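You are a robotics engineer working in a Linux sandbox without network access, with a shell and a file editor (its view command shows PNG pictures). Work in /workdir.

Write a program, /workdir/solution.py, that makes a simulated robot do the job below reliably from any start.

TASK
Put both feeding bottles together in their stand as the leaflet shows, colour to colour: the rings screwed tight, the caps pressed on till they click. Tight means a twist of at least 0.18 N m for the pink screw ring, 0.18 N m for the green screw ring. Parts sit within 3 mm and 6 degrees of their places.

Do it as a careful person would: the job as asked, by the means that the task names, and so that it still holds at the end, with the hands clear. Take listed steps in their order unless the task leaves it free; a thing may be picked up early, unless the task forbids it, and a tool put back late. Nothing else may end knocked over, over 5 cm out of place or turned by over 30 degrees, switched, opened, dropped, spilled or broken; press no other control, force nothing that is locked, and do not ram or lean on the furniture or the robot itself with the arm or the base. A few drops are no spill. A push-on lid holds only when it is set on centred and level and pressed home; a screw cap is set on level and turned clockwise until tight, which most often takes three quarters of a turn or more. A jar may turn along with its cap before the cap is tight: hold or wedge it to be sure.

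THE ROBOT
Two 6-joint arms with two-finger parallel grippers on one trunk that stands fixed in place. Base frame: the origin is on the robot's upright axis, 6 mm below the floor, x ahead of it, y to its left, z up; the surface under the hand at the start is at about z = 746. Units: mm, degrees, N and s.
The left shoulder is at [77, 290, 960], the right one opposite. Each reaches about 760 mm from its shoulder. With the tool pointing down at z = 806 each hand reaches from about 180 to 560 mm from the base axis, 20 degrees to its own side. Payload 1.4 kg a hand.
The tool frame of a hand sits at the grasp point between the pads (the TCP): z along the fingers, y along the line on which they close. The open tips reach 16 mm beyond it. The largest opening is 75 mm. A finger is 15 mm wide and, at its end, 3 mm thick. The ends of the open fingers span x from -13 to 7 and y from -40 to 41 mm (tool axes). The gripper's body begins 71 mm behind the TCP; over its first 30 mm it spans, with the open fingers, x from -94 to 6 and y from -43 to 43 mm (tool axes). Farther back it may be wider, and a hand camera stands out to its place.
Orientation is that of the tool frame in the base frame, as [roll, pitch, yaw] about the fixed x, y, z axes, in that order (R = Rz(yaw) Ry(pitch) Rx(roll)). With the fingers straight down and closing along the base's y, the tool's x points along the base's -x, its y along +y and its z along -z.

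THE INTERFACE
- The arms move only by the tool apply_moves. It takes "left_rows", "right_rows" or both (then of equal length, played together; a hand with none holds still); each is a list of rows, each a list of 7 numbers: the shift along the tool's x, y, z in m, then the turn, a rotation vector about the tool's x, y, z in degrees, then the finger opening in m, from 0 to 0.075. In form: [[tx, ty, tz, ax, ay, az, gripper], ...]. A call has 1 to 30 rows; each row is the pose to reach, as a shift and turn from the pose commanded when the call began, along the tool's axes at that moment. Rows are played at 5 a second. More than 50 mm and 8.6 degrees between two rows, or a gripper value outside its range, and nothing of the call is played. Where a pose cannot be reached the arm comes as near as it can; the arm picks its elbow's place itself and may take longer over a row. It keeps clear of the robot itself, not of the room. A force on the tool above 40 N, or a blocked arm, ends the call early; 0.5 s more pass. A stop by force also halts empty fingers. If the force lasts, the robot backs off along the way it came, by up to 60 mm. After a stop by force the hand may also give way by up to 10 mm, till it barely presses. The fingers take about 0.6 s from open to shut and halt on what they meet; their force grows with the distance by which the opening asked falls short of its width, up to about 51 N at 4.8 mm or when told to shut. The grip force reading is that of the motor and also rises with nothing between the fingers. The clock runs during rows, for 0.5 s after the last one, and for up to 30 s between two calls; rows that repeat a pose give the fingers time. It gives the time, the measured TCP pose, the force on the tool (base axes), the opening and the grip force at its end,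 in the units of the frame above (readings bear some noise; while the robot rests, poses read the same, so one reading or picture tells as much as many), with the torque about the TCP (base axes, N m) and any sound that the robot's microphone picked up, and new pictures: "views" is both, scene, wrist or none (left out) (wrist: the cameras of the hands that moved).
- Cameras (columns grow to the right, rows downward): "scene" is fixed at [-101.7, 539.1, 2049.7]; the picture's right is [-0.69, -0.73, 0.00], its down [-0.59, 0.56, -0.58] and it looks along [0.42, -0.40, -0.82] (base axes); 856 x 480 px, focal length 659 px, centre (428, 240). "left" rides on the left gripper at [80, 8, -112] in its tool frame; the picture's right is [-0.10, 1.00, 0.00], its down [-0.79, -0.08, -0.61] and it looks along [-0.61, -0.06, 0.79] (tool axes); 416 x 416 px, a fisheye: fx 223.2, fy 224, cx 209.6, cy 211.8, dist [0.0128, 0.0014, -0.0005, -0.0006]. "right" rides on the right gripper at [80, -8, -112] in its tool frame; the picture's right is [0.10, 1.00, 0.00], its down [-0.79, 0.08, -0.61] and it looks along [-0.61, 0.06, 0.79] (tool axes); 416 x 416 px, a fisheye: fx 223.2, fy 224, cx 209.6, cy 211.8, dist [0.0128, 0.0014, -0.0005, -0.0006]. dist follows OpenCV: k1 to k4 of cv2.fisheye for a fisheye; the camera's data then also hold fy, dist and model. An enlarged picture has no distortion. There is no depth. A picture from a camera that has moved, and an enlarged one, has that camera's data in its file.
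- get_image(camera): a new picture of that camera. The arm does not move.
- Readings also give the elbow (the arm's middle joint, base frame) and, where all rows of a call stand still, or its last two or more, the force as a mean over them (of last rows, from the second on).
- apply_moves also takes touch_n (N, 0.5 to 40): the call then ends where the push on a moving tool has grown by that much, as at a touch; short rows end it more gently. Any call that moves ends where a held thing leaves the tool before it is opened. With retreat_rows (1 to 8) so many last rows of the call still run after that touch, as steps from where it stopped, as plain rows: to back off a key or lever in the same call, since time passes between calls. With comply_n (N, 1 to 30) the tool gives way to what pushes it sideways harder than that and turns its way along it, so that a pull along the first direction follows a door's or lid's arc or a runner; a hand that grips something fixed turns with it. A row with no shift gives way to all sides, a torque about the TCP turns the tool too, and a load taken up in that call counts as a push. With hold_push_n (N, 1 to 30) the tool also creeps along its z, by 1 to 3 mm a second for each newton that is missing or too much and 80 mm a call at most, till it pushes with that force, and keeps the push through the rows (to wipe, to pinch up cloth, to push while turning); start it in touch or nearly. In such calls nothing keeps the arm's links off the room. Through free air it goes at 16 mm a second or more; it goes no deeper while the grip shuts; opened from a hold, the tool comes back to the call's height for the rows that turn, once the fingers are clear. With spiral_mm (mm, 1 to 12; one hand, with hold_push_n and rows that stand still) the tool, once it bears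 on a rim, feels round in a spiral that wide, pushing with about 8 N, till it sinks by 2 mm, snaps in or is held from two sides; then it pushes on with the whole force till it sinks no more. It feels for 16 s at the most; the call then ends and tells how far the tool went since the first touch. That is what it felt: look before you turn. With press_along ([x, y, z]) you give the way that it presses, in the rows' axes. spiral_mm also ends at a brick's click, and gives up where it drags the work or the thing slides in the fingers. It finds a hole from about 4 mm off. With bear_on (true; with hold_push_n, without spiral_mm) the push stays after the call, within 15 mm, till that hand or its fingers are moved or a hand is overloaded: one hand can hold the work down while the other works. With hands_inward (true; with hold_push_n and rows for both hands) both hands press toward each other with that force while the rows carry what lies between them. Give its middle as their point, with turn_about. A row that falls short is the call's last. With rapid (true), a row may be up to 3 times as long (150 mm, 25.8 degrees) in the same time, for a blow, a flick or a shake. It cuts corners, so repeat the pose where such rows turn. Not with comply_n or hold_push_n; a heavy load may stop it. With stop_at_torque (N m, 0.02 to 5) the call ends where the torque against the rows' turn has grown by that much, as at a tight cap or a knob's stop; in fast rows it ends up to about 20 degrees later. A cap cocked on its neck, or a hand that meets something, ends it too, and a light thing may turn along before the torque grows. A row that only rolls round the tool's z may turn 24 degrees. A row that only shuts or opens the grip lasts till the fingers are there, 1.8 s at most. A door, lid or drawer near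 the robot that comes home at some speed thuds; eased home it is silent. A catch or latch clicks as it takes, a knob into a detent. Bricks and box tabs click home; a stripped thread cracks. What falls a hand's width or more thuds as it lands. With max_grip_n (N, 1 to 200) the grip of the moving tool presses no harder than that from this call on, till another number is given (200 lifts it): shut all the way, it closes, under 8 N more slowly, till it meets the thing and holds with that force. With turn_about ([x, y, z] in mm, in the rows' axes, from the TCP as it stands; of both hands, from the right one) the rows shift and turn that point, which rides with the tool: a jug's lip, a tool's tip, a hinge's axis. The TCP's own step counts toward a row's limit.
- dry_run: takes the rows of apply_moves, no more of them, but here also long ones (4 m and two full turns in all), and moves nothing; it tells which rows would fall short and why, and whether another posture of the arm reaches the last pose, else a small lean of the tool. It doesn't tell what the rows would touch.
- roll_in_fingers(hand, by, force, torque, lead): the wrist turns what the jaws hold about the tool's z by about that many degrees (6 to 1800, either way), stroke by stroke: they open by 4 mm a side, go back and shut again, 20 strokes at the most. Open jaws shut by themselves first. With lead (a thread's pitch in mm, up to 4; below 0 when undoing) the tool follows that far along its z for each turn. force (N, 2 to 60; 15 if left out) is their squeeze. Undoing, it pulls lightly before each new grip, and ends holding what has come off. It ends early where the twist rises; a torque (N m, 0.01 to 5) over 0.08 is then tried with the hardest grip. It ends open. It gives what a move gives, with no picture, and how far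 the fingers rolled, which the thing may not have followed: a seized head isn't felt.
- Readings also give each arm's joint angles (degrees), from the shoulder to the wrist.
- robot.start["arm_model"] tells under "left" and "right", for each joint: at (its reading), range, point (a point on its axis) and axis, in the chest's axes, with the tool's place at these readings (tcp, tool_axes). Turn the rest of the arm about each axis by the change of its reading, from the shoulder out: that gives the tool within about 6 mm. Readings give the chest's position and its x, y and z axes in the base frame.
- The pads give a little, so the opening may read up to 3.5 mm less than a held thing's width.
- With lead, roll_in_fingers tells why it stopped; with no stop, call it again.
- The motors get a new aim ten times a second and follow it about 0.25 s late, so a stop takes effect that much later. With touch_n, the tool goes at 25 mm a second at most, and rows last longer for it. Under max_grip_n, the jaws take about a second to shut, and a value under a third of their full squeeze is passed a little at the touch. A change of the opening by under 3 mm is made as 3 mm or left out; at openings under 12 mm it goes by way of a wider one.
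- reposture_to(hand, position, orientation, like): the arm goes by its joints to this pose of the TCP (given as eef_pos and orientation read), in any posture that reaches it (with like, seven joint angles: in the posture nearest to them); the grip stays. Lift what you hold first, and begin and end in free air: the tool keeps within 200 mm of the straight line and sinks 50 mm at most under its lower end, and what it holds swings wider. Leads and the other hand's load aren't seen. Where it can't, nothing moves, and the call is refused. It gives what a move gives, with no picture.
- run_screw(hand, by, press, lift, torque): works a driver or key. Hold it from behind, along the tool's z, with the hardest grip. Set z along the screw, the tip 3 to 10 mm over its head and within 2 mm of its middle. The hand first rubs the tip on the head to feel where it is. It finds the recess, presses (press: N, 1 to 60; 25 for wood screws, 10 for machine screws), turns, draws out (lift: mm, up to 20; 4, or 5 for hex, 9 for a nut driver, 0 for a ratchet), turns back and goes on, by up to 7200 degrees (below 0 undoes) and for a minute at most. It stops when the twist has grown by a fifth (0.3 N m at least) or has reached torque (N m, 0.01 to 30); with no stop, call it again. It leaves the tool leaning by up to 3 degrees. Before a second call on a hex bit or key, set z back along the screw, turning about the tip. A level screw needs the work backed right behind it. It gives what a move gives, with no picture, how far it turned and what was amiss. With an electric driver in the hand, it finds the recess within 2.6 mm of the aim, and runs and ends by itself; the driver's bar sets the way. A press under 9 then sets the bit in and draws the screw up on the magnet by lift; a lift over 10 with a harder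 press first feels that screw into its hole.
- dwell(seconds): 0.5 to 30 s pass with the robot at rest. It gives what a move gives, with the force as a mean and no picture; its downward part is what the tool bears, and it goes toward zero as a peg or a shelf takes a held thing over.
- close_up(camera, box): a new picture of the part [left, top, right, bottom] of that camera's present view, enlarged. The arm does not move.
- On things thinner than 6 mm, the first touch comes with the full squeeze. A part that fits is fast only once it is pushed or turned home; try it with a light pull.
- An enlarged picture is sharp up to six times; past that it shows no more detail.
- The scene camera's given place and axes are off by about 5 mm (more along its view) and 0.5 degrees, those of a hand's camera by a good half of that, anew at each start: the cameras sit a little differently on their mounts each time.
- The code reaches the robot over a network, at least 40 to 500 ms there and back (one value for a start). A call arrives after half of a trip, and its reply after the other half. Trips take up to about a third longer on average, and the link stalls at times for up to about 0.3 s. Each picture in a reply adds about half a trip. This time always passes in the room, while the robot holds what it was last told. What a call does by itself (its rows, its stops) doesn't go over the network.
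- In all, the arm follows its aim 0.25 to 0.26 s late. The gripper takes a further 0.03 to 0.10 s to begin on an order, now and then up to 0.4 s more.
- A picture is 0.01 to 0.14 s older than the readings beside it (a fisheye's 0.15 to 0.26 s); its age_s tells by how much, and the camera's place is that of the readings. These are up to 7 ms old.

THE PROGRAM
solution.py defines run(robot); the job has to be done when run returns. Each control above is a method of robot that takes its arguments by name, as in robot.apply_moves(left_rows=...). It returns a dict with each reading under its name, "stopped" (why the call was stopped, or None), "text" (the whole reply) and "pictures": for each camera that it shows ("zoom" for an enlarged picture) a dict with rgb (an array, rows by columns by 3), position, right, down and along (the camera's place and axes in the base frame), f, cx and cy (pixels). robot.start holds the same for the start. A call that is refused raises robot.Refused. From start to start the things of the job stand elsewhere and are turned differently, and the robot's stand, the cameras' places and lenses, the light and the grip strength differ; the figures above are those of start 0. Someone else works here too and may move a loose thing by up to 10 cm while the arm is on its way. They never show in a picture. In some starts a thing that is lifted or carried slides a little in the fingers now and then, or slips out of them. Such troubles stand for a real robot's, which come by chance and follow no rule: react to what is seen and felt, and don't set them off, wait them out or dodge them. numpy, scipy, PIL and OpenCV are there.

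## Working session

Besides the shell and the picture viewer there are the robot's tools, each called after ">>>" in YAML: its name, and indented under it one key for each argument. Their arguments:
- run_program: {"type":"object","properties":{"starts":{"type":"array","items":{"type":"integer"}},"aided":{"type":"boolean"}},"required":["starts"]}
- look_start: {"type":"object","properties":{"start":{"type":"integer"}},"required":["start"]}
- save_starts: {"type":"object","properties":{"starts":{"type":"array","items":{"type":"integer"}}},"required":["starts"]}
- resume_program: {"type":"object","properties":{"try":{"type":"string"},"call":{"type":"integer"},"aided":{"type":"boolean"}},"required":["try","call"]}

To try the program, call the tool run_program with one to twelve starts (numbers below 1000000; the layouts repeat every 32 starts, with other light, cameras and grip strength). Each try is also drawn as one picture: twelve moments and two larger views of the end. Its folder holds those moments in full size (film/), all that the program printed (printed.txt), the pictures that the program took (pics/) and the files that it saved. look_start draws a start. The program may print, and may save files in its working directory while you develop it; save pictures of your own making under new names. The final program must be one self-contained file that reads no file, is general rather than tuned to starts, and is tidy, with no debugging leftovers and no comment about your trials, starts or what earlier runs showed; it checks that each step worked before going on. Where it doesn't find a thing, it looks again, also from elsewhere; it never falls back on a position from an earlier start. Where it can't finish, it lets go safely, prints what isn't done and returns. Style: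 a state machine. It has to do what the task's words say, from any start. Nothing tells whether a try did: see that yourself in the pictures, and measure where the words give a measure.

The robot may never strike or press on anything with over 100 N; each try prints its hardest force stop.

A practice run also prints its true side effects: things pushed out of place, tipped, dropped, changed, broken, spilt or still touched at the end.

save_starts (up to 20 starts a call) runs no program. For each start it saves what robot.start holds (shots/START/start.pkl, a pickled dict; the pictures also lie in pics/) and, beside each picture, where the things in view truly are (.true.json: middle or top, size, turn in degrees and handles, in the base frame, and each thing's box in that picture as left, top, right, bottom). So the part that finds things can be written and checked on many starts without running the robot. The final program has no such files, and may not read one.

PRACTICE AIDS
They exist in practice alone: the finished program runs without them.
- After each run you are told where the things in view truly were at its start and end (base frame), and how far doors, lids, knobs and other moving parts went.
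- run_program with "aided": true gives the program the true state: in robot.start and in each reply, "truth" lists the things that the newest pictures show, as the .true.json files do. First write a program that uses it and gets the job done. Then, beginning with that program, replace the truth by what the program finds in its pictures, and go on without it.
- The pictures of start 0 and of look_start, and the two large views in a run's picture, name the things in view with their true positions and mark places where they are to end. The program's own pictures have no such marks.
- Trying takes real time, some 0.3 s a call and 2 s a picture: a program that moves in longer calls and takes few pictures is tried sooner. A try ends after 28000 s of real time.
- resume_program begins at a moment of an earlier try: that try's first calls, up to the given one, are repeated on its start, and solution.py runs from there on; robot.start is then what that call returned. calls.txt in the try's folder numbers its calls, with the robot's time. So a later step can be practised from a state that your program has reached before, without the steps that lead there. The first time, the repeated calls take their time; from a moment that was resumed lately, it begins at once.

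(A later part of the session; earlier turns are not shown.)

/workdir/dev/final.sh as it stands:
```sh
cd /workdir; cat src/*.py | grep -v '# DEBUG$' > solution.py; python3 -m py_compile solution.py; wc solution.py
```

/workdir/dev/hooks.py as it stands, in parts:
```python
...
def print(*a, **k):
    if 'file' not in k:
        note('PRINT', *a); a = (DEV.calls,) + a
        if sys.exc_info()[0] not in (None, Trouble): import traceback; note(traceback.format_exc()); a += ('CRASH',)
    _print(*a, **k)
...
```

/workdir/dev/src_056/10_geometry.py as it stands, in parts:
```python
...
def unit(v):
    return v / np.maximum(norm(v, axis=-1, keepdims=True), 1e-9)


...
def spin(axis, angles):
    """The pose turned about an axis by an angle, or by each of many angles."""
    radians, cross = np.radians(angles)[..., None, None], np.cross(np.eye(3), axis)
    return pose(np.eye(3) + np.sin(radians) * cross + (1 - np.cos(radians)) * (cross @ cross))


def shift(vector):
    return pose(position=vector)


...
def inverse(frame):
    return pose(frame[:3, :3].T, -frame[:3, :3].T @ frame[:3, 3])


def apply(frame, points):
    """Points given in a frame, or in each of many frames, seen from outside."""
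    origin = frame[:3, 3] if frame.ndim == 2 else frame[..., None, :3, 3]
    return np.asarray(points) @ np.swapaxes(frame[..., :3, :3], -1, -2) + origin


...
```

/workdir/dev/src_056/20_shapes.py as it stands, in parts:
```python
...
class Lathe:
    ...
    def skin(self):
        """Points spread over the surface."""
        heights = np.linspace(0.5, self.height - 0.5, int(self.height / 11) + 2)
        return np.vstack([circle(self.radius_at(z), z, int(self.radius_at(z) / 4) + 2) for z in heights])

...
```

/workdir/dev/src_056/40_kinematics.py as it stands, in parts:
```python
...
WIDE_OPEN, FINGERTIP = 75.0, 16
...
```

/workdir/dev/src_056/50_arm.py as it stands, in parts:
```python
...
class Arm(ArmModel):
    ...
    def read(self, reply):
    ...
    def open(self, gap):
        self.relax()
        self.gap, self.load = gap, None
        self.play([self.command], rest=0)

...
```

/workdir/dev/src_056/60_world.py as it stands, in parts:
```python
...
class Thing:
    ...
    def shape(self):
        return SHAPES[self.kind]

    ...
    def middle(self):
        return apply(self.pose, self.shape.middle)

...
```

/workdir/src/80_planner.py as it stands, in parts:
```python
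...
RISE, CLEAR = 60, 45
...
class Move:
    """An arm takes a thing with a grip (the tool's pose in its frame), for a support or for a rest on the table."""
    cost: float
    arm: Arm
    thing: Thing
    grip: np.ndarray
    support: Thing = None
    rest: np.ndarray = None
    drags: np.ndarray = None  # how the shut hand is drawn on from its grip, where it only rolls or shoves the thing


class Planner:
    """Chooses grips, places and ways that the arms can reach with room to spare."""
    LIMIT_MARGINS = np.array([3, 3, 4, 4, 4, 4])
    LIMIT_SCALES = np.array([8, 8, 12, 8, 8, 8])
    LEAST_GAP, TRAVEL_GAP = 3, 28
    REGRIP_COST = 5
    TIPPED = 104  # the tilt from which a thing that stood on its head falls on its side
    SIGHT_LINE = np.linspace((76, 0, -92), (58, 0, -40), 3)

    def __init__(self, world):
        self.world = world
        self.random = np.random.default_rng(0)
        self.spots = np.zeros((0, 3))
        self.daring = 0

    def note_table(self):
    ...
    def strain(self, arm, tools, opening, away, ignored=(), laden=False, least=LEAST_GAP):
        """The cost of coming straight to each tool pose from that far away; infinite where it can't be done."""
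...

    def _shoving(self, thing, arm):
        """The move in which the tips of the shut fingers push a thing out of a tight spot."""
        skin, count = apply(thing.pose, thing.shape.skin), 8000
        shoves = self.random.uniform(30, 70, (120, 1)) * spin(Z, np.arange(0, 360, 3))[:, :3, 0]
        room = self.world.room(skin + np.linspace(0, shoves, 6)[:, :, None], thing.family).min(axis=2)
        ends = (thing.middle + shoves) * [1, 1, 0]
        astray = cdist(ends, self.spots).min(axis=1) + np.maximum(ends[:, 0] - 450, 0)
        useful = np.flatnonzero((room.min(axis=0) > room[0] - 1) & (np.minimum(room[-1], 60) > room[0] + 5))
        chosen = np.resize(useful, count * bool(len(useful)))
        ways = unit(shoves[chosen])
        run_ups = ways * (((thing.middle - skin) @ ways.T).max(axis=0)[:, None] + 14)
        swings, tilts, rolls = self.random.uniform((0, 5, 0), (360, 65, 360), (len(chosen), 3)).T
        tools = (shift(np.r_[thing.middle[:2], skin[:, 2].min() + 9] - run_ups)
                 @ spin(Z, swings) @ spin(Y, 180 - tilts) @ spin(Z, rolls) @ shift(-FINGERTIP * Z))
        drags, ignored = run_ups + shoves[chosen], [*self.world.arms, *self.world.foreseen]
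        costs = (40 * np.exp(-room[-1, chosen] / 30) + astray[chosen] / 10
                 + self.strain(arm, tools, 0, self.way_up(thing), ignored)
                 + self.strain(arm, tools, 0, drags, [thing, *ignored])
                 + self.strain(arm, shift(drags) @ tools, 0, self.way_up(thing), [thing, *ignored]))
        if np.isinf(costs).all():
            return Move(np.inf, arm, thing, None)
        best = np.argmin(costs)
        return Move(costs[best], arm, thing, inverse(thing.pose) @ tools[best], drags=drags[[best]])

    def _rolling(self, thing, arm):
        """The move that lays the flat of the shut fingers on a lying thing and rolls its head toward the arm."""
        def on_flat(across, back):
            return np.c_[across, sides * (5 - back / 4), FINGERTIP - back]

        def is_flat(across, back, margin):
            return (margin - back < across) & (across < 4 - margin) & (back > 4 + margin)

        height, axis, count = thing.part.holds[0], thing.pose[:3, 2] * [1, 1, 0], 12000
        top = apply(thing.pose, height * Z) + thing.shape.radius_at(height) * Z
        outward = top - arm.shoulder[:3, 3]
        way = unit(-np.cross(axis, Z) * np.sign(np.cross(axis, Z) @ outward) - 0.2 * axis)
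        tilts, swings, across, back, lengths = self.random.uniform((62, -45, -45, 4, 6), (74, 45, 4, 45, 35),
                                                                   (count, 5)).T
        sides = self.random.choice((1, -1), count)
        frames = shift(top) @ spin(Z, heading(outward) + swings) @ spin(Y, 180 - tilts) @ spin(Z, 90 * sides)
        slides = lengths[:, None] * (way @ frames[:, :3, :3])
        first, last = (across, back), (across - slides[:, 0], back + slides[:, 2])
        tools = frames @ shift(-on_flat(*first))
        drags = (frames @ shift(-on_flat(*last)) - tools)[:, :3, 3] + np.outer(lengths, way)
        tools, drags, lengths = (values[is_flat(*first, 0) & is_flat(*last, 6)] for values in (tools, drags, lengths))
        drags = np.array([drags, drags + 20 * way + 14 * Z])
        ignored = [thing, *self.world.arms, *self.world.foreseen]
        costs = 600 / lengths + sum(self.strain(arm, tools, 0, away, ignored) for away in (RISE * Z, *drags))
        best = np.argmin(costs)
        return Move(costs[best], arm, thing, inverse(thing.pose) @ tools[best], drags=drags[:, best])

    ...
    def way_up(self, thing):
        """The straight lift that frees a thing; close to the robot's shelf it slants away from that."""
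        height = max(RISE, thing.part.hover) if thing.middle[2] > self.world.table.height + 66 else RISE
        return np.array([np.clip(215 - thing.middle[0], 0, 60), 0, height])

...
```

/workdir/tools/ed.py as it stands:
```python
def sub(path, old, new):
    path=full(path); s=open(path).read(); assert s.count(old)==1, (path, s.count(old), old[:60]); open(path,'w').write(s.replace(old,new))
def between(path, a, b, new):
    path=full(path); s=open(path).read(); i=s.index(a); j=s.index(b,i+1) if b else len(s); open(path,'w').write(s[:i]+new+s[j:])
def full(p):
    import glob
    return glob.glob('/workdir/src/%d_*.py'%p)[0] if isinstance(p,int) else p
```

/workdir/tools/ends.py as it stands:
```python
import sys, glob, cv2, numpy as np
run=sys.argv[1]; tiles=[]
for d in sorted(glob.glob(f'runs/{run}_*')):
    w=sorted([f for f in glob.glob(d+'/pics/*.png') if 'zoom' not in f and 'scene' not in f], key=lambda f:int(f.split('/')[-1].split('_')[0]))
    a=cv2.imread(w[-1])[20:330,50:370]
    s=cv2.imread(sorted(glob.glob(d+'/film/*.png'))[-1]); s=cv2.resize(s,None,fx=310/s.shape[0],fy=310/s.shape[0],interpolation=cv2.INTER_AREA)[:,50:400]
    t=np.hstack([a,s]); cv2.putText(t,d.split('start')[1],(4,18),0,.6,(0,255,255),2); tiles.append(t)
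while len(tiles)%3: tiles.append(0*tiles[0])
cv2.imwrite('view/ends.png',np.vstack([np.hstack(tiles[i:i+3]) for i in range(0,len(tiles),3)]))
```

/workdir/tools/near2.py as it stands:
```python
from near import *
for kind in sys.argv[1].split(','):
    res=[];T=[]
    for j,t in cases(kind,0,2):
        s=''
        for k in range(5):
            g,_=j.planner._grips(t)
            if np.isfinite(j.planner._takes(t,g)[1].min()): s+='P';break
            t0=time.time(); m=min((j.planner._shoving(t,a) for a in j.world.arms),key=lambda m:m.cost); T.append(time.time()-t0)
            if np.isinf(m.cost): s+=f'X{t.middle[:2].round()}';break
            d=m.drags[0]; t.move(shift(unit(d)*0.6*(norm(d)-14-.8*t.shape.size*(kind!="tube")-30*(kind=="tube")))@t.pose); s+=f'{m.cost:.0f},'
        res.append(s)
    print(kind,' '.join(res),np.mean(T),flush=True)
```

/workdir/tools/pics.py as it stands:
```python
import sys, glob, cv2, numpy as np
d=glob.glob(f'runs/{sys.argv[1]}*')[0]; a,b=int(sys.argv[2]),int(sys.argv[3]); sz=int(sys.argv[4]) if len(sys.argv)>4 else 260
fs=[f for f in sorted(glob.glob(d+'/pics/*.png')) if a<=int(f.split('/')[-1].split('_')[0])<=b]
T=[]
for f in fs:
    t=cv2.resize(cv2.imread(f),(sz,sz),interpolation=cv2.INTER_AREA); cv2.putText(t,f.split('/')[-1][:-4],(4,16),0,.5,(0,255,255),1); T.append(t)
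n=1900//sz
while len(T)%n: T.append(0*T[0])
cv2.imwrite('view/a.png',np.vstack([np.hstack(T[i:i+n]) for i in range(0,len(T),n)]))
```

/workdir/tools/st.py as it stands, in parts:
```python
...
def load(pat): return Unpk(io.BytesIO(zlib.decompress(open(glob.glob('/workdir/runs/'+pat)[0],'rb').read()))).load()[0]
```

```bash
cd /workdir && export OMP_NUM_THREADS=1 OPENBLAS_NUM_THREADS=1 && python3 - <<'E'
import sys; sys.path.insert(0,'tools')
p='src/80_planner.py'; s=open(p).read()
a=s.index('    def _shoving('); b=s.index('    def _rolling(')
s=s[:a]+'''    def _shoves(self, thing):
        """Level shifts that give a thing more room and leave it within reach, and their costs."""
        shoves = self.random.uniform(30, 70, (120, 1)) * spin(Z, np.arange(0, 360, 3))[:, :3, 0]
        passed = apply(thing.pose, thing.shape.skin) + np.linspace(0, shoves, 6)[:, :, None]
        room, ends = self.world.room(passed, thing.family).min(axis=2), (thing.middle + shoves) * [1, 1, 0]
        useful = ((room.min(axis=0) > room[0] - 1) & (np.minimum(room[-1], 60) > room[0] + 5)
                  & (ends[:, 0] < self.FARTHEST))
        costs = (40 * np.exp(-room[-1] / 30) + 30 * np.exp((ends[:, 0] - self.FARTHEST) / 100)
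                 + cdist(ends, self.spots).min(axis=1) / 10)
        return shoves[useful], costs[useful]

    def _shoving(self, thing, arm):
        """The move in which the tips of the shut fingers push a thing out of a tight spot."""
        (shoves, costs), skin, count = self._shoves(thing), apply(thing.pose, thing.shape.skin), 8000
        if not len(shoves):
            return Move(np.inf, arm, thing, None)
        chosen = self.random.integers(len(shoves), size=count)
        ways = unit(shoves[chosen])
        run_ups = ways * (((thing.middle - skin) @ ways.T).max(axis=0)[:, None] + 14)
        swings, tilts, rolls = self.random.uniform((0, 5, 0), (360, 65, 360), (count, 3)).T
        tools = (shift(np.r_[thing.middle[:2], skin[:, 2].min() + 9] - run_ups)
                 @ spin(Z, swings) @ spin(Y, 180 - tilts) @ spin(Z, rolls) @ shift(-FINGERTIP * Z))
        drags, ignored = run_ups + shoves[chosen], [*self.world.arms, *self.world.foreseen]
        costs = (costs[chosen] + self.strain(arm, tools, 0, self.way_up(thing), ignored)
                 + self.strain(arm, tools, 0, drags, [thing, *ignored])
                 + self.strain(arm, shift(drags) @ tools, 0, self.way_up(thing), [thing, *ignored]))
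        best = np.argmin(costs)
        return Move(costs[best], arm, thing, inverse(thing.pose) @ tools[best], drags=drags[[best]])

'''+s[b:]
open(p,'w').write(s)
from ed import *
sub(80,'''    SIGHT_LINE =''','''    FARTHEST = 680  # how far ahead a thing may be shoved
    SIGHT_LINE =''')
sub(80,'''        costs = 600 / lengths + sum(self.strain(arm, tools, 0, away, ignored) for away in (RISE * Z, *drags))
''','''        costs = 600 / lengths + sum(self.strain(arm, tools, 0, away, ignored) for away in (RISE * Z, *drags))
        costs += 100 * (self.world.room(apply(thing.pose, thing.shape.skin) + 20 * way, ignored).min() < 0)
''')
sub(80,'''    drags: np.ndarray = None  # how the shut hand is drawn on from its grip, where it only rolls or shoves the thing''','''    drags: np.ndarray = None  # how the shut hand goes on from its grip, where it only rolls or shoves the thing''')
E
cd tools; (timeout 550 python3 near2.py teat > /tmp/a.txt 2>&1 &  timeout 550 python3 near2.py ring > /tmp/b.txt 2>&1; wait; cat /tmp/a.txt /tmp/b.txt); cd ..; diff -r dev/src_056 src | grep -v "^>  \|^<  " | head -40; sed -n 1,30p src/00*.py
```

```text
teat 40,27,14,8,P 40,45,51,42,X[553. -82.] 21,P 30,21,P 28,P 26,P 84,73,X[507.  35.] 14,P 28,P 26,18,P P 37,27,P P 57,53,32,17,P 23,P P 71,61,X[ 560. -167.] 29,32,P P 27,14,P P 51,61,X[610. -71.] X[625. -58.] X[622.  -9.] 3.189185380935669
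ring X[546.  -7.] 28,P 18,P P 22,P P 15,P 14,P 19,P P P 15,P P 27,P 32,P P 67,X[ 573. -173.] 37,P P 27,P 17,P 23,P 48,83,P 29,16,P 3.619433951377869
diff -r dev/src_056/55_parts.py src/55_parts.py
27c27
---
diff -r dev/src_056/80_planner.py src/80_planner.py
37c37
---
46a47
145,146c146,148
---
163a166,194
> 
> 
187a219
diff -r dev/src_056/90_job.py src/90_job.py
11c11
---
138a139,148
> 
186c196
---
203,204c213,214
---
310c320
---sed: can't read src/00*.py: No such file or directory
```

```bash
cd /workdir && bash dev/final.sh && cp solution.py dev/final_059.py && sed -n 1,22p solution.py && awk 'length>120' solution.py | wc -l && wc -l solution.py && grep -n "ROLL\|open(\|DEV\|truth" solution.py; diff dev/final_056.py solution.py | grep -c '^[<>]'; grep -n -A22 "def lower" solution.py
```

```text
  2414  13936 121614 solution.py
"""Puts two feeding bottles together in their stand: bottles, tubes, teats, screw rings and caps, colour to colour.

The hand cameras find the parts by fitting their shapes to the pictures, and the same fits teach the program the
errors of its arms. Each ring is screwed down in the stand and tightened while the other hand holds its bottle; each
cap is pressed till it clicks. The state machine is the class Job at the end of the file.
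"""
import itertools
from contextlib import suppress
from dataclasses import dataclass, field
from enum import Enum, auto
from functools import cached_property

import cv2
import numpy as np
from scipy.ndimage import distance_transform_edt, gaussian_filter1d
from scipy.sparse.csgraph import dijkstra
from scipy.spatial import ConvexHull
from scipy.spatial.distance import cdist
from scipy.spatial.transform import Rotation

# ---------------------------------------------------------------- geometry (mm, degrees)

0
2414 solution.py
944:    def open(self, gap):
2327:        holder.open(WIDE_OPEN)
2349:        arm.open(self.move.thing.part.opening)
2381:                arm.open(WIDE_OPEN)
2405:                arm.open(WIDE_OPEN)
60
2258:    def lower(self):
2259-        """Lowers the load into its place: gently at first, to feel whether it enters."""
2260-        arm, part = self.move.arm, self.move.arm.load.part
2261-        entered = max(part.entry - 7, part.release)
2262-        self.settle_load(entered, tolerance=1.3, tries=3)
2263-        down = self.load_height() < entered + 3.7
2264-        if down and part.bears:
2265-            arm.line(self.tool_over_goal(part.release - 2), pace=5)
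2266-            down = self.load_height() < max(entered - 1, part.release + 4)
2267-        elif down:
2268-            self.settle_load(part.release, tolerance=1.3, tries=3)
2269-            down = self.load_height() < part.release + 2.8 and (arm.load.kind != "teat" or self.looks_entered())
2270-        if down:
2271-            return {"ring": State.SCREW, "cap": State.PRESS}.get(arm.load.kind, State.RELEASE)
2272-        if self.probe + 1 == len(self.PROBES):
2273-            raise Trouble(f"the {arm.load} does not go down into its place")
2274-        self.probe += 1
2275-        return State.ALIGN
2276-
2277-    def screw(self):
2278-        """Turns a ring by one stroke while pushing its bottle into the stand."""
2279-        arm, ring = self.move.arm, self.move.thing
2280-        step, before = 4, arm.tool
```

>>> run_program:
  starts: [1051,1052,1054,1055,1056,1057,1058,1059,1060,1061,1062,1081]

```text
start 1051: the program ran to its end; ended at 1068 s after 540 calls; force stops 0; side effects: none; picture: runs/059_start1051/film.png
truly, at the start (base frame, mm): beech bottle stand middle [289.0, 72.0, 760.0], turned -67.0 degrees; pink feeding bottle middle [433.0, -77.0, 805.0], turned 44.0 degrees; blue vent tube middle [528.0, 122.0, 755.0], turned 139.0 degrees; amber teat middle [447.0, 35.0, 762.0], turned -166.0 degrees; green feeding bottle middle [532.0, -107.0, 805.0], turned 175.0 degrees; blue vent tube middle [344.0, 401.0, 754.0], turned -69.0 degrees; amber teat middle [624.0, 395.0, 762.0], turned 139.0 degrees; pink screw ring middle [430.0, 214.0, 754.0], turned 76.0 degrees; pink teat cap middle [668.0, -317.0, 767.0], turned -149.0 degrees; green screw ring middle [491.0, -273.0, 754.0], turned -23.0 degrees; green teat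 cap middle [409.0, -207.0, 767.0], turned 174.0 degrees; white draining block middle [452.0, 352.0, 760.0], turned -78.0 degrees; leaflet middle [732.0, 83.0, 875.0], turned -76.0 degrees
truly, at the end (base frame, mm): beech bottle stand middle [286.0, 72.0, 760.0], turned -68.0 degrees; pink feeding bottle middle [266.0, 120.0, 813.0], turned 30.0 degrees; blue vent tube middle [266.0, 121.0, 834.0], turned -86.0 degrees; green feeding bottle middle [305.0, 24.0, 813.0], turned 157.0 degrees; blue vent tube middle [305.0, 24.0, 834.0], turned -113.0 degrees; pink screw ring middle [266.0, 120.0, 876.0], turned -135.0 degrees; pink teat cap middle [266.0, 120.0, 906.0], turned -125.0 degrees; green screw ring middle [305.0, 24.0, 876.0], turned 70.0 degrees; green teat cap middle [305.0, 24.0, 906.0], turned 156.0 degrees; white draining block middle [452.0, 352.0, 760.0], turned -78.0 degrees
Both bottles are put together in their stand.

start 1052: the program ran to its end; ended at 1225 s after 622 calls; force stops 0; side effects: none; picture: runs/059_start1052/film.png
truly, at the start (base frame, mm): beech bottle stand middle [537.0, 4.0, 764.0], turned 7.0 degrees; pink feeding bottle middle [712.0, -402.0, 809.0], turned 12.0 degrees; blue vent tube middle [352.0, 258.0, 758.0], turned -164.0 degrees; amber teat middle [385.0, -30.0, 766.0], turned 127.0 degrees; green feeding bottle middle [733.0, 288.0, 809.0], turned 150.0 degrees; blue vent tube middle [600.0, 157.0, 758.0], turned 10.0 degrees; amber teat middle [499.0, 130.0, 766.0], turned 60.0 degrees; pink screw ring middle [469.0, 395.0, 758.0], turned 120.0 degrees; pink teat cap middle [418.0, -242.0, 771.0], turned 147.0 degrees; green screw ring middle [387.0, -363.0, 758.0], turned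 156.0 degrees; green teat cap middle [666.0, -172.0, 771.0], turned -90.0 degrees; white draining block middle [596.0, 293.0, 764.0], turned -93.0 degrees
truly, at the end (base frame, mm): beech bottle stand middle [537.0, 5.0, 764.0], turned 7.0 degrees; pink feeding bottle middle [485.0, -2.0, 817.0], turned -44.0 degrees; green feeding bottle middle [589.0, 10.0, 817.0], turned -6.0 degrees; blue vent tube middle [588.0, 10.0, 838.0], turned -74.0 degrees; pink screw ring middle [485.0, -2.0, 880.0], turned 130.0 degrees; pink teat cap middle [485.0, -2.0, 909.0], turned 114.0 degrees; green screw ring middle [589.0, 10.0, 880.0], turned -144.0 degrees; green teat cap middle [589.0, 10.0, 909.0], turned -63.0 degrees
Both bottles are put together in their stand.

start 1054: the program ran to its end; ended at 1007 s after 572 calls; force stops 0; side effects: none; picture: runs/059_start1054/film.png
truly, at the start (base frame, mm): beech bottle stand middle [331.0, 84.0, 751.0], turned 124.0 degrees; pink feeding bottle middle [319.0, -144.0, 796.0], turned -8.0 degrees; blue vent tube middle [253.0, 277.0, 745.0], turned 158.0 degrees; amber teat middle [354.0, -355.0, 753.0], turned 147.0 degrees; green feeding bottle middle [508.0, 57.0, 796.0], turned 26.0 degrees; blue vent tube middle [387.0, 252.0, 745.0], turned -140.0 degrees; amber teat middle [538.0, 137.0, 753.0], turned -138.0 degrees; pink screw ring middle [541.0, -49.0, 744.0], turned 170.0 degrees; pink teat cap middle [490.0, -154.0, 758.0], turned -71.0 degrees; green screw ring middle [410.0, -140.0, 744.0], turned -112.0 degrees; green teat cap middle [532.0, -251.0, 758.0], turned 117.0 degrees; white draining block middle [500.0, 314.0, 751.0], turned -91.0 degrees
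truly, at the end (base frame, mm): beech bottle stand middle [329.0, 85.0, 751.0], turned 124.0 degrees; pink feeding bottle middle [358.0, 41.0, 804.0], turned -94.0 degrees; blue vent tube middle [358.0, 41.0, 825.0], turned -117.0 degrees; green feeding bottle middle [300.0, 127.0, 804.0], turned 177.0 degrees; blue vent tube middle [300.0, 127.0, 825.0], turned -162.0 degrees; pink screw ring middle [358.0, 41.0, 866.0], turned -35.0 degrees; pink teat cap middle [358.0, 41.0, 896.0], turned 14.0 degrees; green screw ring middle [300.0, 127.0, 866.0], turned -53.0 degrees; green teat cap middle [300.0, 127.0, 896.0], turned 178.0 degrees; white draining block middle [500.0, 314.0, 751.0], turned -91.0 degrees
lower: the amber teat has tipped in the fingers
Both bottles are put together in their stand.

start 1055: the program ran to its end; ended at 907 s after 517 calls; force stops 0; side effects: none; picture: runs/059_start1055/film.png
truly, at the start (base frame, mm): beech bottle stand middle [422.0, 205.0, 750.0], turned -77.0 degrees; pink feeding bottle middle [454.0, -22.0, 795.0], turned 154.0 degrees; blue vent tube middle [535.0, 472.0, 744.0], turned 5.0 degrees; amber teat middle [640.0, -87.0, 752.0], turned 113.0 degrees; green feeding bottle middle [364.0, 390.0, 795.0], turned 19.0 degrees; blue vent tube middle [299.0, 80.0, 744.0], turned 86.0 degrees; amber teat middle [632.0, 496.0, 752.0], turned 145.0 degrees; pink screw ring middle [511.0, 305.0, 744.0], turned -83.0 degrees; pink teat cap middle [523.0, 226.0, 757.0], turned 2.0 degrees; green screw ring middle [333.0, -80.0, 744.0], turned -149.0 degrees; green teat cap middle [624.0, 55.0, 757.0], turned 102.0 degrees; white draining block middle [425.0, 494.0, 750.0], turned -75.0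 degrees
truly, at the end (base frame, mm): beech bottle stand middle [421.0, 205.0, 750.0], turned -78.0 degrees; pink feeding bottle middle [410.0, 256.0, 803.0], turned 49.0 degrees; green feeding bottle middle [431.0, 153.0, 803.0], turned 145.0 degrees; blue vent tube middle [431.0, 154.0, 824.0], turned -1.0 degrees; pink screw ring middle [410.0, 256.0, 866.0], turned 97.0 degrees; pink teat cap middle [410.0, 256.0, 895.0], turned 46.0 degrees; green screw ring middle [431.0, 153.0, 866.0], turned -118.0 degrees; green teat cap middle [431.0, 153.0, 895.0], turned 123.0 degrees; white draining block middle [425.0, 494.0, 750.0], turned -75.0 degrees
lower: the amber teat has tipped in the fingers
Both bottles are put together in their stand.

start 1056: the program ran to its end; ended at 1202 s after 632 calls; force stops 0; side effects: none; picture: runs/059_start1056/film.png
truly, at the start (base frame, mm): beech bottle stand middle [494.0, -19.0, 752.0], turned -14.0 degrees; pink feeding bottle middle [630.0, -409.0, 797.0], turned -101.0 degrees; blue vent tube middle [459.0, 196.0, 746.0], turned -9.0 degrees; amber teat middle [435.0, -333.0, 754.0], turned 52.0 degrees; green feeding bottle middle [482.0, 308.0, 797.0], turned -80.0 degrees; blue vent tube middle [796.0, 297.0, 746.0], turned -18.0 degrees; amber teat middle [640.0, -29.0, 754.0], turned -127.0 degrees; pink screw ring middle [617.0, 103.0, 745.0], turned -167.0 degrees; pink teat cap middle [339.0, -196.0, 759.0], turned -123.0 degrees; green screw ring middle [324.0, -398.0, 745.0], turned 0.0 degrees; green teat cap middle [490.0, -210.0, 759.0], turned 109.0 degrees; white draining block middle [620.0, 244.0, 752.0], turned -98.0 degrees
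truly, at the end (base frame, mm): beech bottle stand middle [493.0, -18.0, 752.0], turned -15.0 degrees; pink feeding bottle middle [442.0, -5.0, 805.0], turned 173.0 degrees; blue vent tube middle [542.0, -32.0, 826.0], turned -151.0 degrees; green feeding bottle middle [542.0, -32.0, 805.0], turned 81.0 degrees; pink screw ring middle [442.0, -5.0, 867.0], turned -129.0 degrees; pink teat cap middle [442.0, -5.0, 897.0], turned -97.0 degrees; green screw ring middle [542.0, -32.0, 867.0], turned 47.0 degrees; green teat cap middle [542.0, -32.0, 897.0], turned 174.0 degrees
choose: no way was found to handle a tube
choose: no way was found to handle a tube
choose: no way was found to handle a tube
choose: no way was found to handle a tube
check: the blue tube does not sit in its place
Both bottles are put together in their stand.

start 1057: the program ran to its end; ended at 1088 s after 596 calls; force stops 0; side effects: none; picture: runs/059_start1057/film.png
truly, at the start (base frame, mm): beech bottle stand middle [435.0, 130.0, 752.0], turned -70.0 degrees; pink feeding bottle middle [419.0, -58.0, 797.0], turned -161.0 degrees; blue vent tube middle [538.0, 274.0, 746.0], turned 96.0 degrees; amber teat middle [247.0, -226.0, 754.0], turned 158.0 degrees; green feeding bottle middle [283.0, -70.0, 797.0], turned 133.0 degrees; blue vent tube middle [239.0, 142.0, 746.0], turned 13.0 degrees; amber teat middle [561.0, 198.0, 754.0], turned -104.0 degrees; pink screw ring middle [306.0, 311.0, 746.0], turned 42.0 degrees; pink teat cap middle [395.0, -144.0, 759.0], turned -79.0 degrees; green screw ring middle [265.0, -366.0, 746.0], turned 110.0 degrees; green teat cap middle [460.0, -356.0, 759.0], turned -33.0 degrees; white draining block middle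 [485.0, 348.0, 752.0], turned -89.0 degrees
truly, at the end (base frame, mm): beech bottle stand middle [435.0, 130.0, 752.0], turned -71.0 degrees; pink feeding bottle middle [417.0, 179.0, 805.0], turned 97.0 degrees; blue vent tube middle [417.0, 180.0, 826.0], turned 29.0 degrees; green feeding bottle middle [452.0, 80.0, 805.0], turned 35.0 degrees; blue vent tube middle [452.0, 80.0, 826.0], turned -16.0 degrees; pink screw ring middle [417.0, 179.0, 868.0], turned 64.0 degrees; pink teat cap middle [417.0, 179.0, 898.0], turned -59.0 degrees; green screw ring middle [452.0, 80.0, 868.0], turned -72.0 degrees; green teat cap middle [452.0, 80.0, 898.0], turned -34.0 degrees; white draining block middle [485.0, 348.0, 752.0], turned -89.0 degrees
lift: stopped in row 8 (left hand): the held thing left the tool; the commanded pose is now the measured one
Both bottles are put together in their stand.

start 1058: the program ran to its end; ended at 1173 s after 666 calls; force stops 0; side effects: none; picture: runs/059_start1058/film.png
truly, at the start (base frame, mm): beech bottle stand middle [533.0, 84.0, 760.0], turned 7.0 degrees; pink feeding bottle middle [290.0, -87.0, 805.0], turned -93.0 degrees; blue vent tube middle [464.0, 324.0, 754.0], turned -56.0 degrees; amber teat middle [563.0, -138.0, 762.0], turned -97.0 degrees; green feeding bottle middle [627.0, -66.0, 805.0], turned 18.0 degrees; blue vent tube middle [740.0, 268.0, 754.0], turned -157.0 degrees; amber teat middle [467.0, 217.0, 762.0], turned -91.0 degrees; pink screw ring middle [381.0, -30.0, 753.0], turned 95.0 degrees; pink teat cap middle [478.0, -96.0, 767.0], turned 175.0 degrees; green screw ring middle [324.0, -386.0, 753.0], turned 86.0 degrees; green teat cap middle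 [492.0, -274.0, 767.0], turned 73.0 degrees
truly, at the end (base frame, mm): beech bottle stand middle [533.0, 85.0, 760.0], turned 7.0 degrees; pink feeding bottle middle [481.0, 80.0, 813.0], turned -137.0 degrees; blue vent tube middle [481.0, 80.0, 834.0], turned -90.0 degrees; green feeding bottle middle [584.0, 92.0, 813.0], turned -170.0 degrees; blue vent tube middle [585.0, 92.0, 834.0], turned 71.0 degrees; pink screw ring middle [481.0, 80.0, 875.0], turned -167.0 degrees; pink teat cap middle [481.0, 80.0, 905.0], turned -169.0 degrees; green screw ring middle [584.0, 92.0, 875.0], turned 53.0 degrees; green teat cap middle [584.0, 92.0, 905.0], turned 155.0 degrees
press: stopped in row 2 (right hand): the arm was blocked; the commanded pose is now the measured one
Both bottles are put together in their stand.

start 1059: the program ran to its end; ended at 1103 s after 613 calls; force stops 0; side effects: none; picture: runs/059_start1059/film.png
truly, at the start (base frame, mm): beech bottle stand middle [570.0, -186.0, 750.0], turned -68.0 degrees; pink feeding bottle middle [382.0, -58.0, 795.0], turned 1.0 degrees; blue vent tube middle [627.0, 83.0, 744.0], turned 75.0 degrees; amber teat middle [719.0, -236.0, 752.0], turned -134.0 degrees; green feeding bottle middle [339.0, 235.0, 795.0], turned -24.0 degrees; blue vent tube middle [462.0, 12.0, 744.0], turned 65.0 degrees; amber teat middle [416.0, 171.0, 752.0], turned -179.0 degrees; pink screw ring middle [459.0, 249.0, 744.0], turned -170.0 degrees; pink teat cap middle [382.0, -148.0, 757.0], turned -24.0 degrees; green screw ring middle [468.0, -286.0, 744.0], turned 80.0 degrees; green teat cap middle [583.0, -395.0, 757.0], turned -61.0 degrees; white draining block middle [549.0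, 285.0, 750.0], turned -81.0 degrees
truly, at the end (base frame, mm): beech bottle stand middle [569.0, -186.0, 750.0], turned -67.0 degrees; pink feeding bottle middle [548.0, -138.0, 803.0], turned -42.0 degrees; blue vent tube middle [547.0, -138.0, 824.0], turned -88.0 degrees; amber teat middle [547.0, -138.0, 892.0], turned 88.0 degrees; green feeding bottle middle [590.0, -233.0, 803.0], turned -166.0 degrees; blue vent tube middle [590.0, -232.0, 824.0], turned 109.0 degrees; pink screw ring middle [548.0, -138.0, 866.0], turned -87.0 degrees; pink teat cap middle [548.0, -138.0, 895.0], turned -91.0 degrees; green screw ring middle [590.0, -233.0, 866.0], turned 90.0 degrees; green teat cap middle [590.0, -233.0, 895.0], turned -29.0 degrees
Both bottles are put together in their stand.

start 1060: the program ran to its end; ended at 969 s after 533 calls; force stops 0; side effects: none; picture: runs/059_start1060/film.png
truly, at the start (base frame, mm): beech bottle stand middle [549.0, -149.0, 750.0], turned -93.0 degrees; pink feeding bottle middle [322.0, -97.0, 795.0], turned -142.0 degrees; blue vent tube middle [363.0, 261.0, 744.0], turned -149.0 degrees; amber teat middle [455.0, -10.0, 752.0], turned -152.0 degrees; green feeding bottle middle [467.0, 92.0, 795.0], turned 109.0 degrees; blue vent tube middle [583.0, 32.0, 744.0], turned -67.0 degrees; amber teat middle [631.0, 191.0, 752.0], turned 156.0 degrees; pink screw ring middle [343.0, 61.0, 744.0], turned -128.0 degrees; pink teat cap middle [371.0, -264.0, 757.0], turned 167.0 degrees; green screw ring middle [615.0, -317.0, 744.0], turned 25.0 degrees; green teat cap middle [473.0, -372.0, 757.0], turned 177.0 degrees; white draining block middle [538.0, 257.0, 750.0], turned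 -92.0 degrees
truly, at the end (base frame, mm): beech bottle stand middle [548.0, -149.0, 750.0], turned -93.0 degrees; pink feeding bottle middle [552.0, -98.0, 803.0], turned 0.0 degrees; blue vent tube middle [552.0, -98.0, 824.0], turned -64.0 degrees; amber teat middle [545.0, -201.0, 892.0], turned 73.0 degrees; green feeding bottle middle [545.0, -200.0, 803.0], turned -13.0 degrees; blue vent tube middle [545.0, -200.0, 824.0], turned 10.0 degrees; amber teat middle [552.0, -99.0, 892.0], turned -9.0 degrees; pink screw ring middle [552.0, -98.0, 865.0], turned -142.0 degrees; pink teat cap middle [552.0, -98.0, 895.0], turned -95.0 degrees; green screw ring middle [545.0, -200.0, 865.0], turned 71.0 degrees; green teat cap middle [545.0, -200.0, 895.0], turned 158.0 degrees
press: the green cap did not click
Both bottles are put together in their stand.

start 1061: the program ran to its end; ended at 983 s after 513 calls; force stops 0; side effects: none; picture: runs/059_start1061/film.png
truly, at the start (base frame, mm): beech bottle stand middle [343.0, 1.0, 762.0], turned 104.0 degrees; pink feeding bottle middle [531.0, -44.0, 807.0], turned 34.0 degrees; blue vent tube middle [470.0, 298.0, 757.0], turned 43.0 degrees; amber teat middle [444.0, -305.0, 764.0], turned -135.0 degrees; green feeding bottle middle [457.0, 433.0, 807.0], turned -176.0 degrees; blue vent tube middle [240.0, 556.0, 757.0], turned 80.0 degrees; amber teat middle [506.0, 87.0, 764.0], turned -15.0 degrees; pink screw ring middle [294.0, 293.0, 756.0], turned 11.0 degrees; pink teat cap middle [264.0, -186.0, 769.0], turned 27.0 degrees; green screw ring middle [563.0, -165.0, 756.0], turned 66.0 degrees; green teat cap middle [424.0, -190.0, 769.0], turned -78.0 degrees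; white draining block middle [388.0, 407.0, 762.0], turned -79.0 degrees; leaflet middle [675.0, 274.0, 877.0], turned -82.0 degrees
truly, at the end (base frame, mm): beech bottle stand middle [340.0, 0.0, 762.0], turned 104.0 degrees; pink feeding bottle middle [352.0, -50.0, 815.0], turned 48.0 degrees; blue vent tube middle [327.0, 51.0, 836.0], turned -46.0 degrees; amber teat middle [352.0, -51.0, 904.0], turned -172.0 degrees; green feeding bottle middle [327.0, 51.0, 815.0], turned 59.0 degrees; blue vent tube middle [352.0, -50.0, 836.0], turned 14.0 degrees; pink screw ring middle [352.0, -50.0, 878.0], turned 134.0 degrees; pink teat cap middle [352.0, -50.0, 908.0], turned 71.0 degrees; green screw ring middle [327.0, 51.0, 878.0], turned -143.0 degrees; green teat cap middle [327.0, 51.0, 908.0], turned 7.0 degrees; white draining block middle [388.0, 407.0, 762.0], turned -79.0 degrees
pick: the pink ring is no longer in front of the fingers
Both bottles are put together in their stand.

start 1062: the program ran to its end; ended at 1043 s after 524 calls; force stops 0; side effects: none; picture: runs/059_start1062/film.png
truly, at the start (base frame, mm): beech bottle stand middle [457.0, 45.0, 753.0], turned -84.0 degrees; pink feeding bottle middle [564.0, -69.0, 798.0], turned 176.0 degrees; blue vent tube middle [282.0, 118.0, 747.0], turned 47.0 degrees; amber teat middle [586.0, 36.0, 755.0], turned -54.0 degrees; green feeding bottle middle [596.0, 152.0, 798.0], turned 150.0 degrees; blue vent tube middle [415.0, 264.0, 747.0], turned -59.0 degrees; amber teat middle [575.0, 239.0, 755.0], turned -13.0 degrees; pink screw ring middle [388.0, 416.0, 747.0], turned -119.0 degrees; pink teat cap middle [537.0, -363.0, 760.0], turned 11.0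 degrees; green screw ring middle [369.0, -72.0, 747.0], turned -121.0 degrees; green teat cap middle [528.0, -223.0, 760.0], turned 35.0 degrees; white draining block middle [505.0, 362.0, 753.0], turned -84.0 degrees
truly, at the end (base frame, mm): beech bottle stand middle [456.0, 44.0, 753.0], turned -85.0 degrees; pink feeding bottle middle [450.0, 96.0, 806.0], turned 128.0 degrees; blue vent tube middle [461.0, -7.0, 827.0], turned 168.0 degrees; green feeding bottle middle [461.0, -7.0, 806.0], turned 74.0 degrees; blue vent tube middle [450.0, 96.0, 827.0], turned -49.0 degrees; pink screw ring middle [450.0, 96.0, 868.0], turned 39.0 degrees; pink teat cap middle [450.0, 96.0, 898.0], turned 41.0 degrees; green screw ring middle [461.0, -7.0, 868.0], turned 29.0 degrees; green teat cap middle [461.0, -7.0, 898.0], turned 89.0 degrees; white draining block middle [505.0, 362.0, 753.0], turned -84.0 degrees
Both bottles are put together in their stand.

start 1081: the program ran to its end; ended at 958 s after 495 calls; force stops 0; side effects: none; picture: runs/059_start1081/film.png
truly, at the start (base frame, mm): beech bottle stand middle [421.0, -106.0, 751.0], turned -157.0 degrees; pink feeding bottle middle [578.0, -294.0, 796.0], turned -99.0 degrees; blue vent tube middle [650.0, 119.0, 745.0], turned -41.0 degrees; amber teat middle [360.0, -450.0, 753.0], turned 52.0 degrees; green feeding bottle middle [338.0, 42.0, 796.0], turned 7.0 degrees; blue vent tube middle [455.0, 205.0, 745.0], turned -86.0 degrees; amber teat middle [485.0, 112.0, 753.0], turned 37.0 degrees; pink screw ring middle [659.0, 328.0, 745.0], turned -3.0 degrees; pink teat cap middle [615.0, -100.0, 758.0], turned 136.0 degrees; green screw ring middle [548.0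, -432.0, 745.0], turned 98.0 degrees; green teat cap middle [441.0, -300.0, 758.0], turned 46.0 degrees; white draining block middle [582.0, 254.0, 751.0], turned -93.0 degrees
truly, at the end (base frame, mm): beech bottle stand middle [420.0, -105.0, 751.0], turned -157.0 degrees; pink feeding bottle middle [467.0, -86.0, 804.0], turned -122.0 degrees; blue vent tube middle [372.0, -126.0, 825.0], turned -57.0 degrees; amber teat middle [372.0, -125.0, 893.0], turned -134.0 degrees; green feeding bottle middle [372.0, -126.0, 804.0], turned -149.0 degrees; blue vent tube middle [467.0, -85.0, 825.0], turned -115.0 degrees; amber teat middle [466.0, -86.0, 893.0], turned -25.0 degrees; pink screw ring middle [467.0, -86.0, 866.0], turned 40.0 degrees; pink teat cap middle [467.0, -86.0, 896.0], turned 168.0 degrees; green screw ring middle [372.0, -126.0, 866.0], turned -145.0 degrees; green teat cap middle [372.0, -126.0, 896.0], turned 39.0 degrees
lower: the amber teat has tipped in the fingers
Both bottles are put together in their stand.
```

```bash
cd /workdir && python3 tools/ends.py 059 && for s in 1058 1060; do echo $s; ls runs/059_start$s/pics | grep png | tail -34 | sed 's/.png//' | tr '\n' ' '; echo; done
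```

```text
1058
559_zoom 561_left 563_zoom 570_zoom 572_left 574_zoom 585_zoom 587_left 589_zoom 595_zoom 597_zoom 599_zoom 612_left 613_zoom 616_zoom 625_zoom 627_left 629_zoom 631_zoom 637_left 638_zoom 641_zoom 658_zoom 661_right 662_zoom 664_zoom 668_right 669_zoom 672_zoom 693_zoom 696_left 698_zoom 710_zoom 714_left 
1060
423_zoom 425_right 427_zoom 435_zoom 437_right 439_zoom 448_zoom 450_right 453_zoom 458_zoom 460_zoom 463_zoom 474_right 475_zoom 478_zoom 485_zoom 488_right 489_zoom 491_zoom 499_right 500_zoom 502_zoom 526_zoom 528_right 530_zoom 542_zoom 544_right 545_zoom 547_zoom 551_right 553_zoom 555_zoom 576_zoom 578_right 
```

View /workdir/view/ends.png

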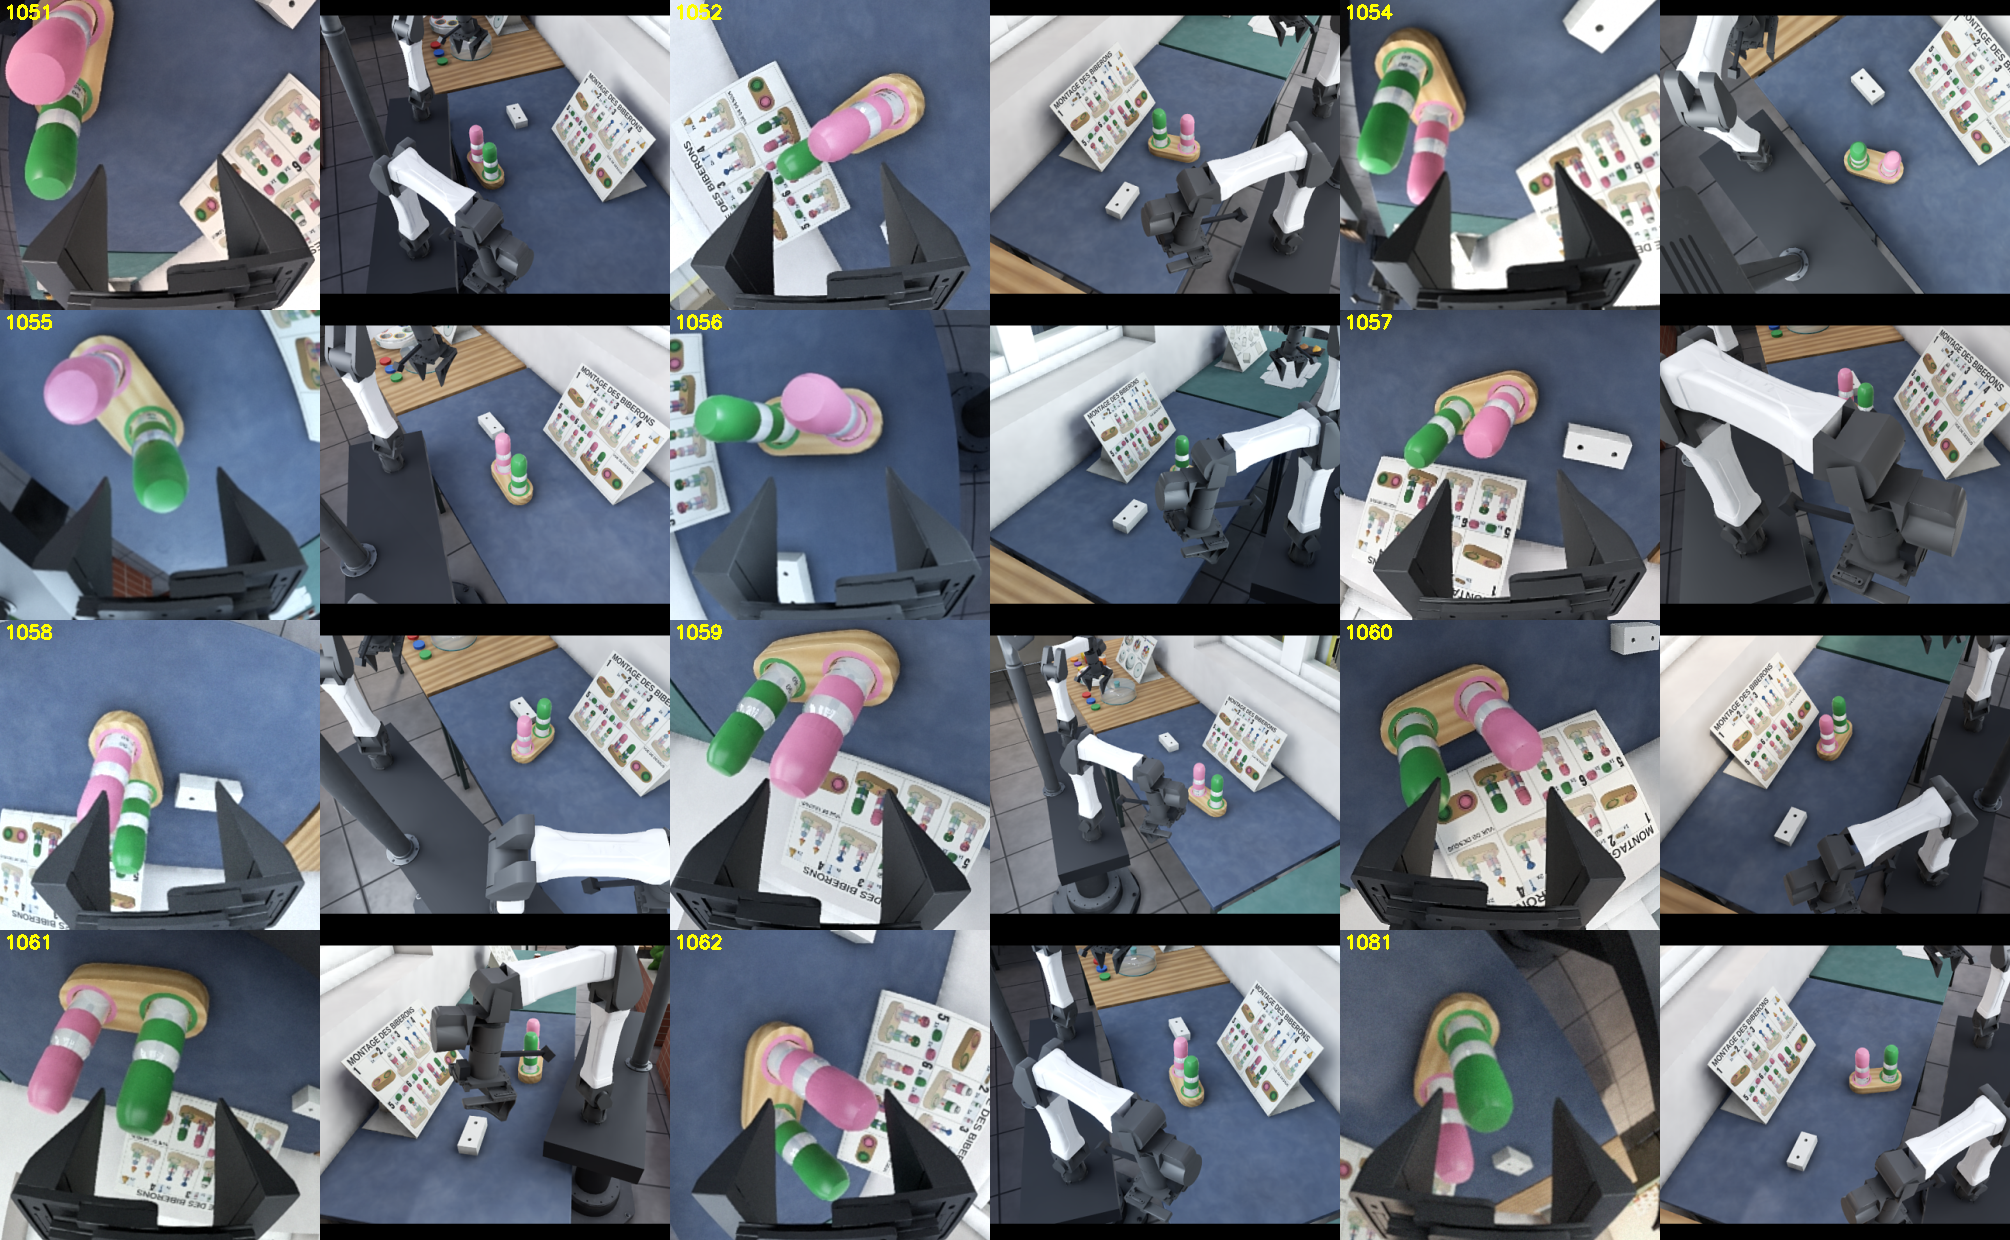

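```bash
cd /workdir && ls shots | wc -l && cat tools/rollmap.py && python3 - <<'E'
import glob,json,collections
far=[]
for d in glob.glob('/workdir/shots/*'):
    seen={}
    for f in glob.glob(d+'/pics/*.true.json'):
        j=json.load(open(f)); j=j['things'] if isinstance(j,dict) else j
        for t in j:
            if any(k in t['name'] for k in('tube','teat','ring','feeding')) and 'centre' in t: seen[tuple(t['centre'])]=t['name']
    s=int(d.split('/')[-1])
    far+=[(c[0],c[1],n,s,s%32) for c,n in seen.items()]
for x in sorted(far,reverse=True)[:16]: print(x)
E
python3 tools/pics.py 059_start1056 21 215 190
```

```text
153
import sys; sys.path.insert(0,'/workdir/tools'); from plan0 import *
n=int(sys.argv[1]); w=make(n); p=Planner(w); p.note_table()
for b in w.bottles: b.move(b.seat_on(w.stand))
t=max(w.parts[2:4],key=lambda t:t.middle[0]); o=[x for x in w.parts[2:4] if x is not t][0]; o.move(o.seat_on(w.bottles[1])); o.mount(w.bottles[1])
P=t.pose; apex=apply(P,-30*Z); s=1 if apply(about(apex,5*Z)@P,100*Z)[0]<apply(P,100*Z)[0] else -1
for a in range(0,50,10):
    t.move(about(apex,s*a*Z)@P); m=p.transfer(t,w.bottles[0]); r=p.rolling(t,w.arms[0])
    print(n,a,t.middle,round(heading(t.pose[:3,2])),'take %.0f h%.0f'%(m.cost,apply(m.grip,PAD)[2]),'roll %.0f %.0f'%(r.cost,norm(r.drag)),'room %.0f'%w.room(apply(t.pose,t.shape.skin),[t]).min(),flush=True)Traceback (most recent call last):
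  File "<stdin>", line 9, in <module>
ValueError: invalid literal for int() with base 10: 'layouts.pkl'
```

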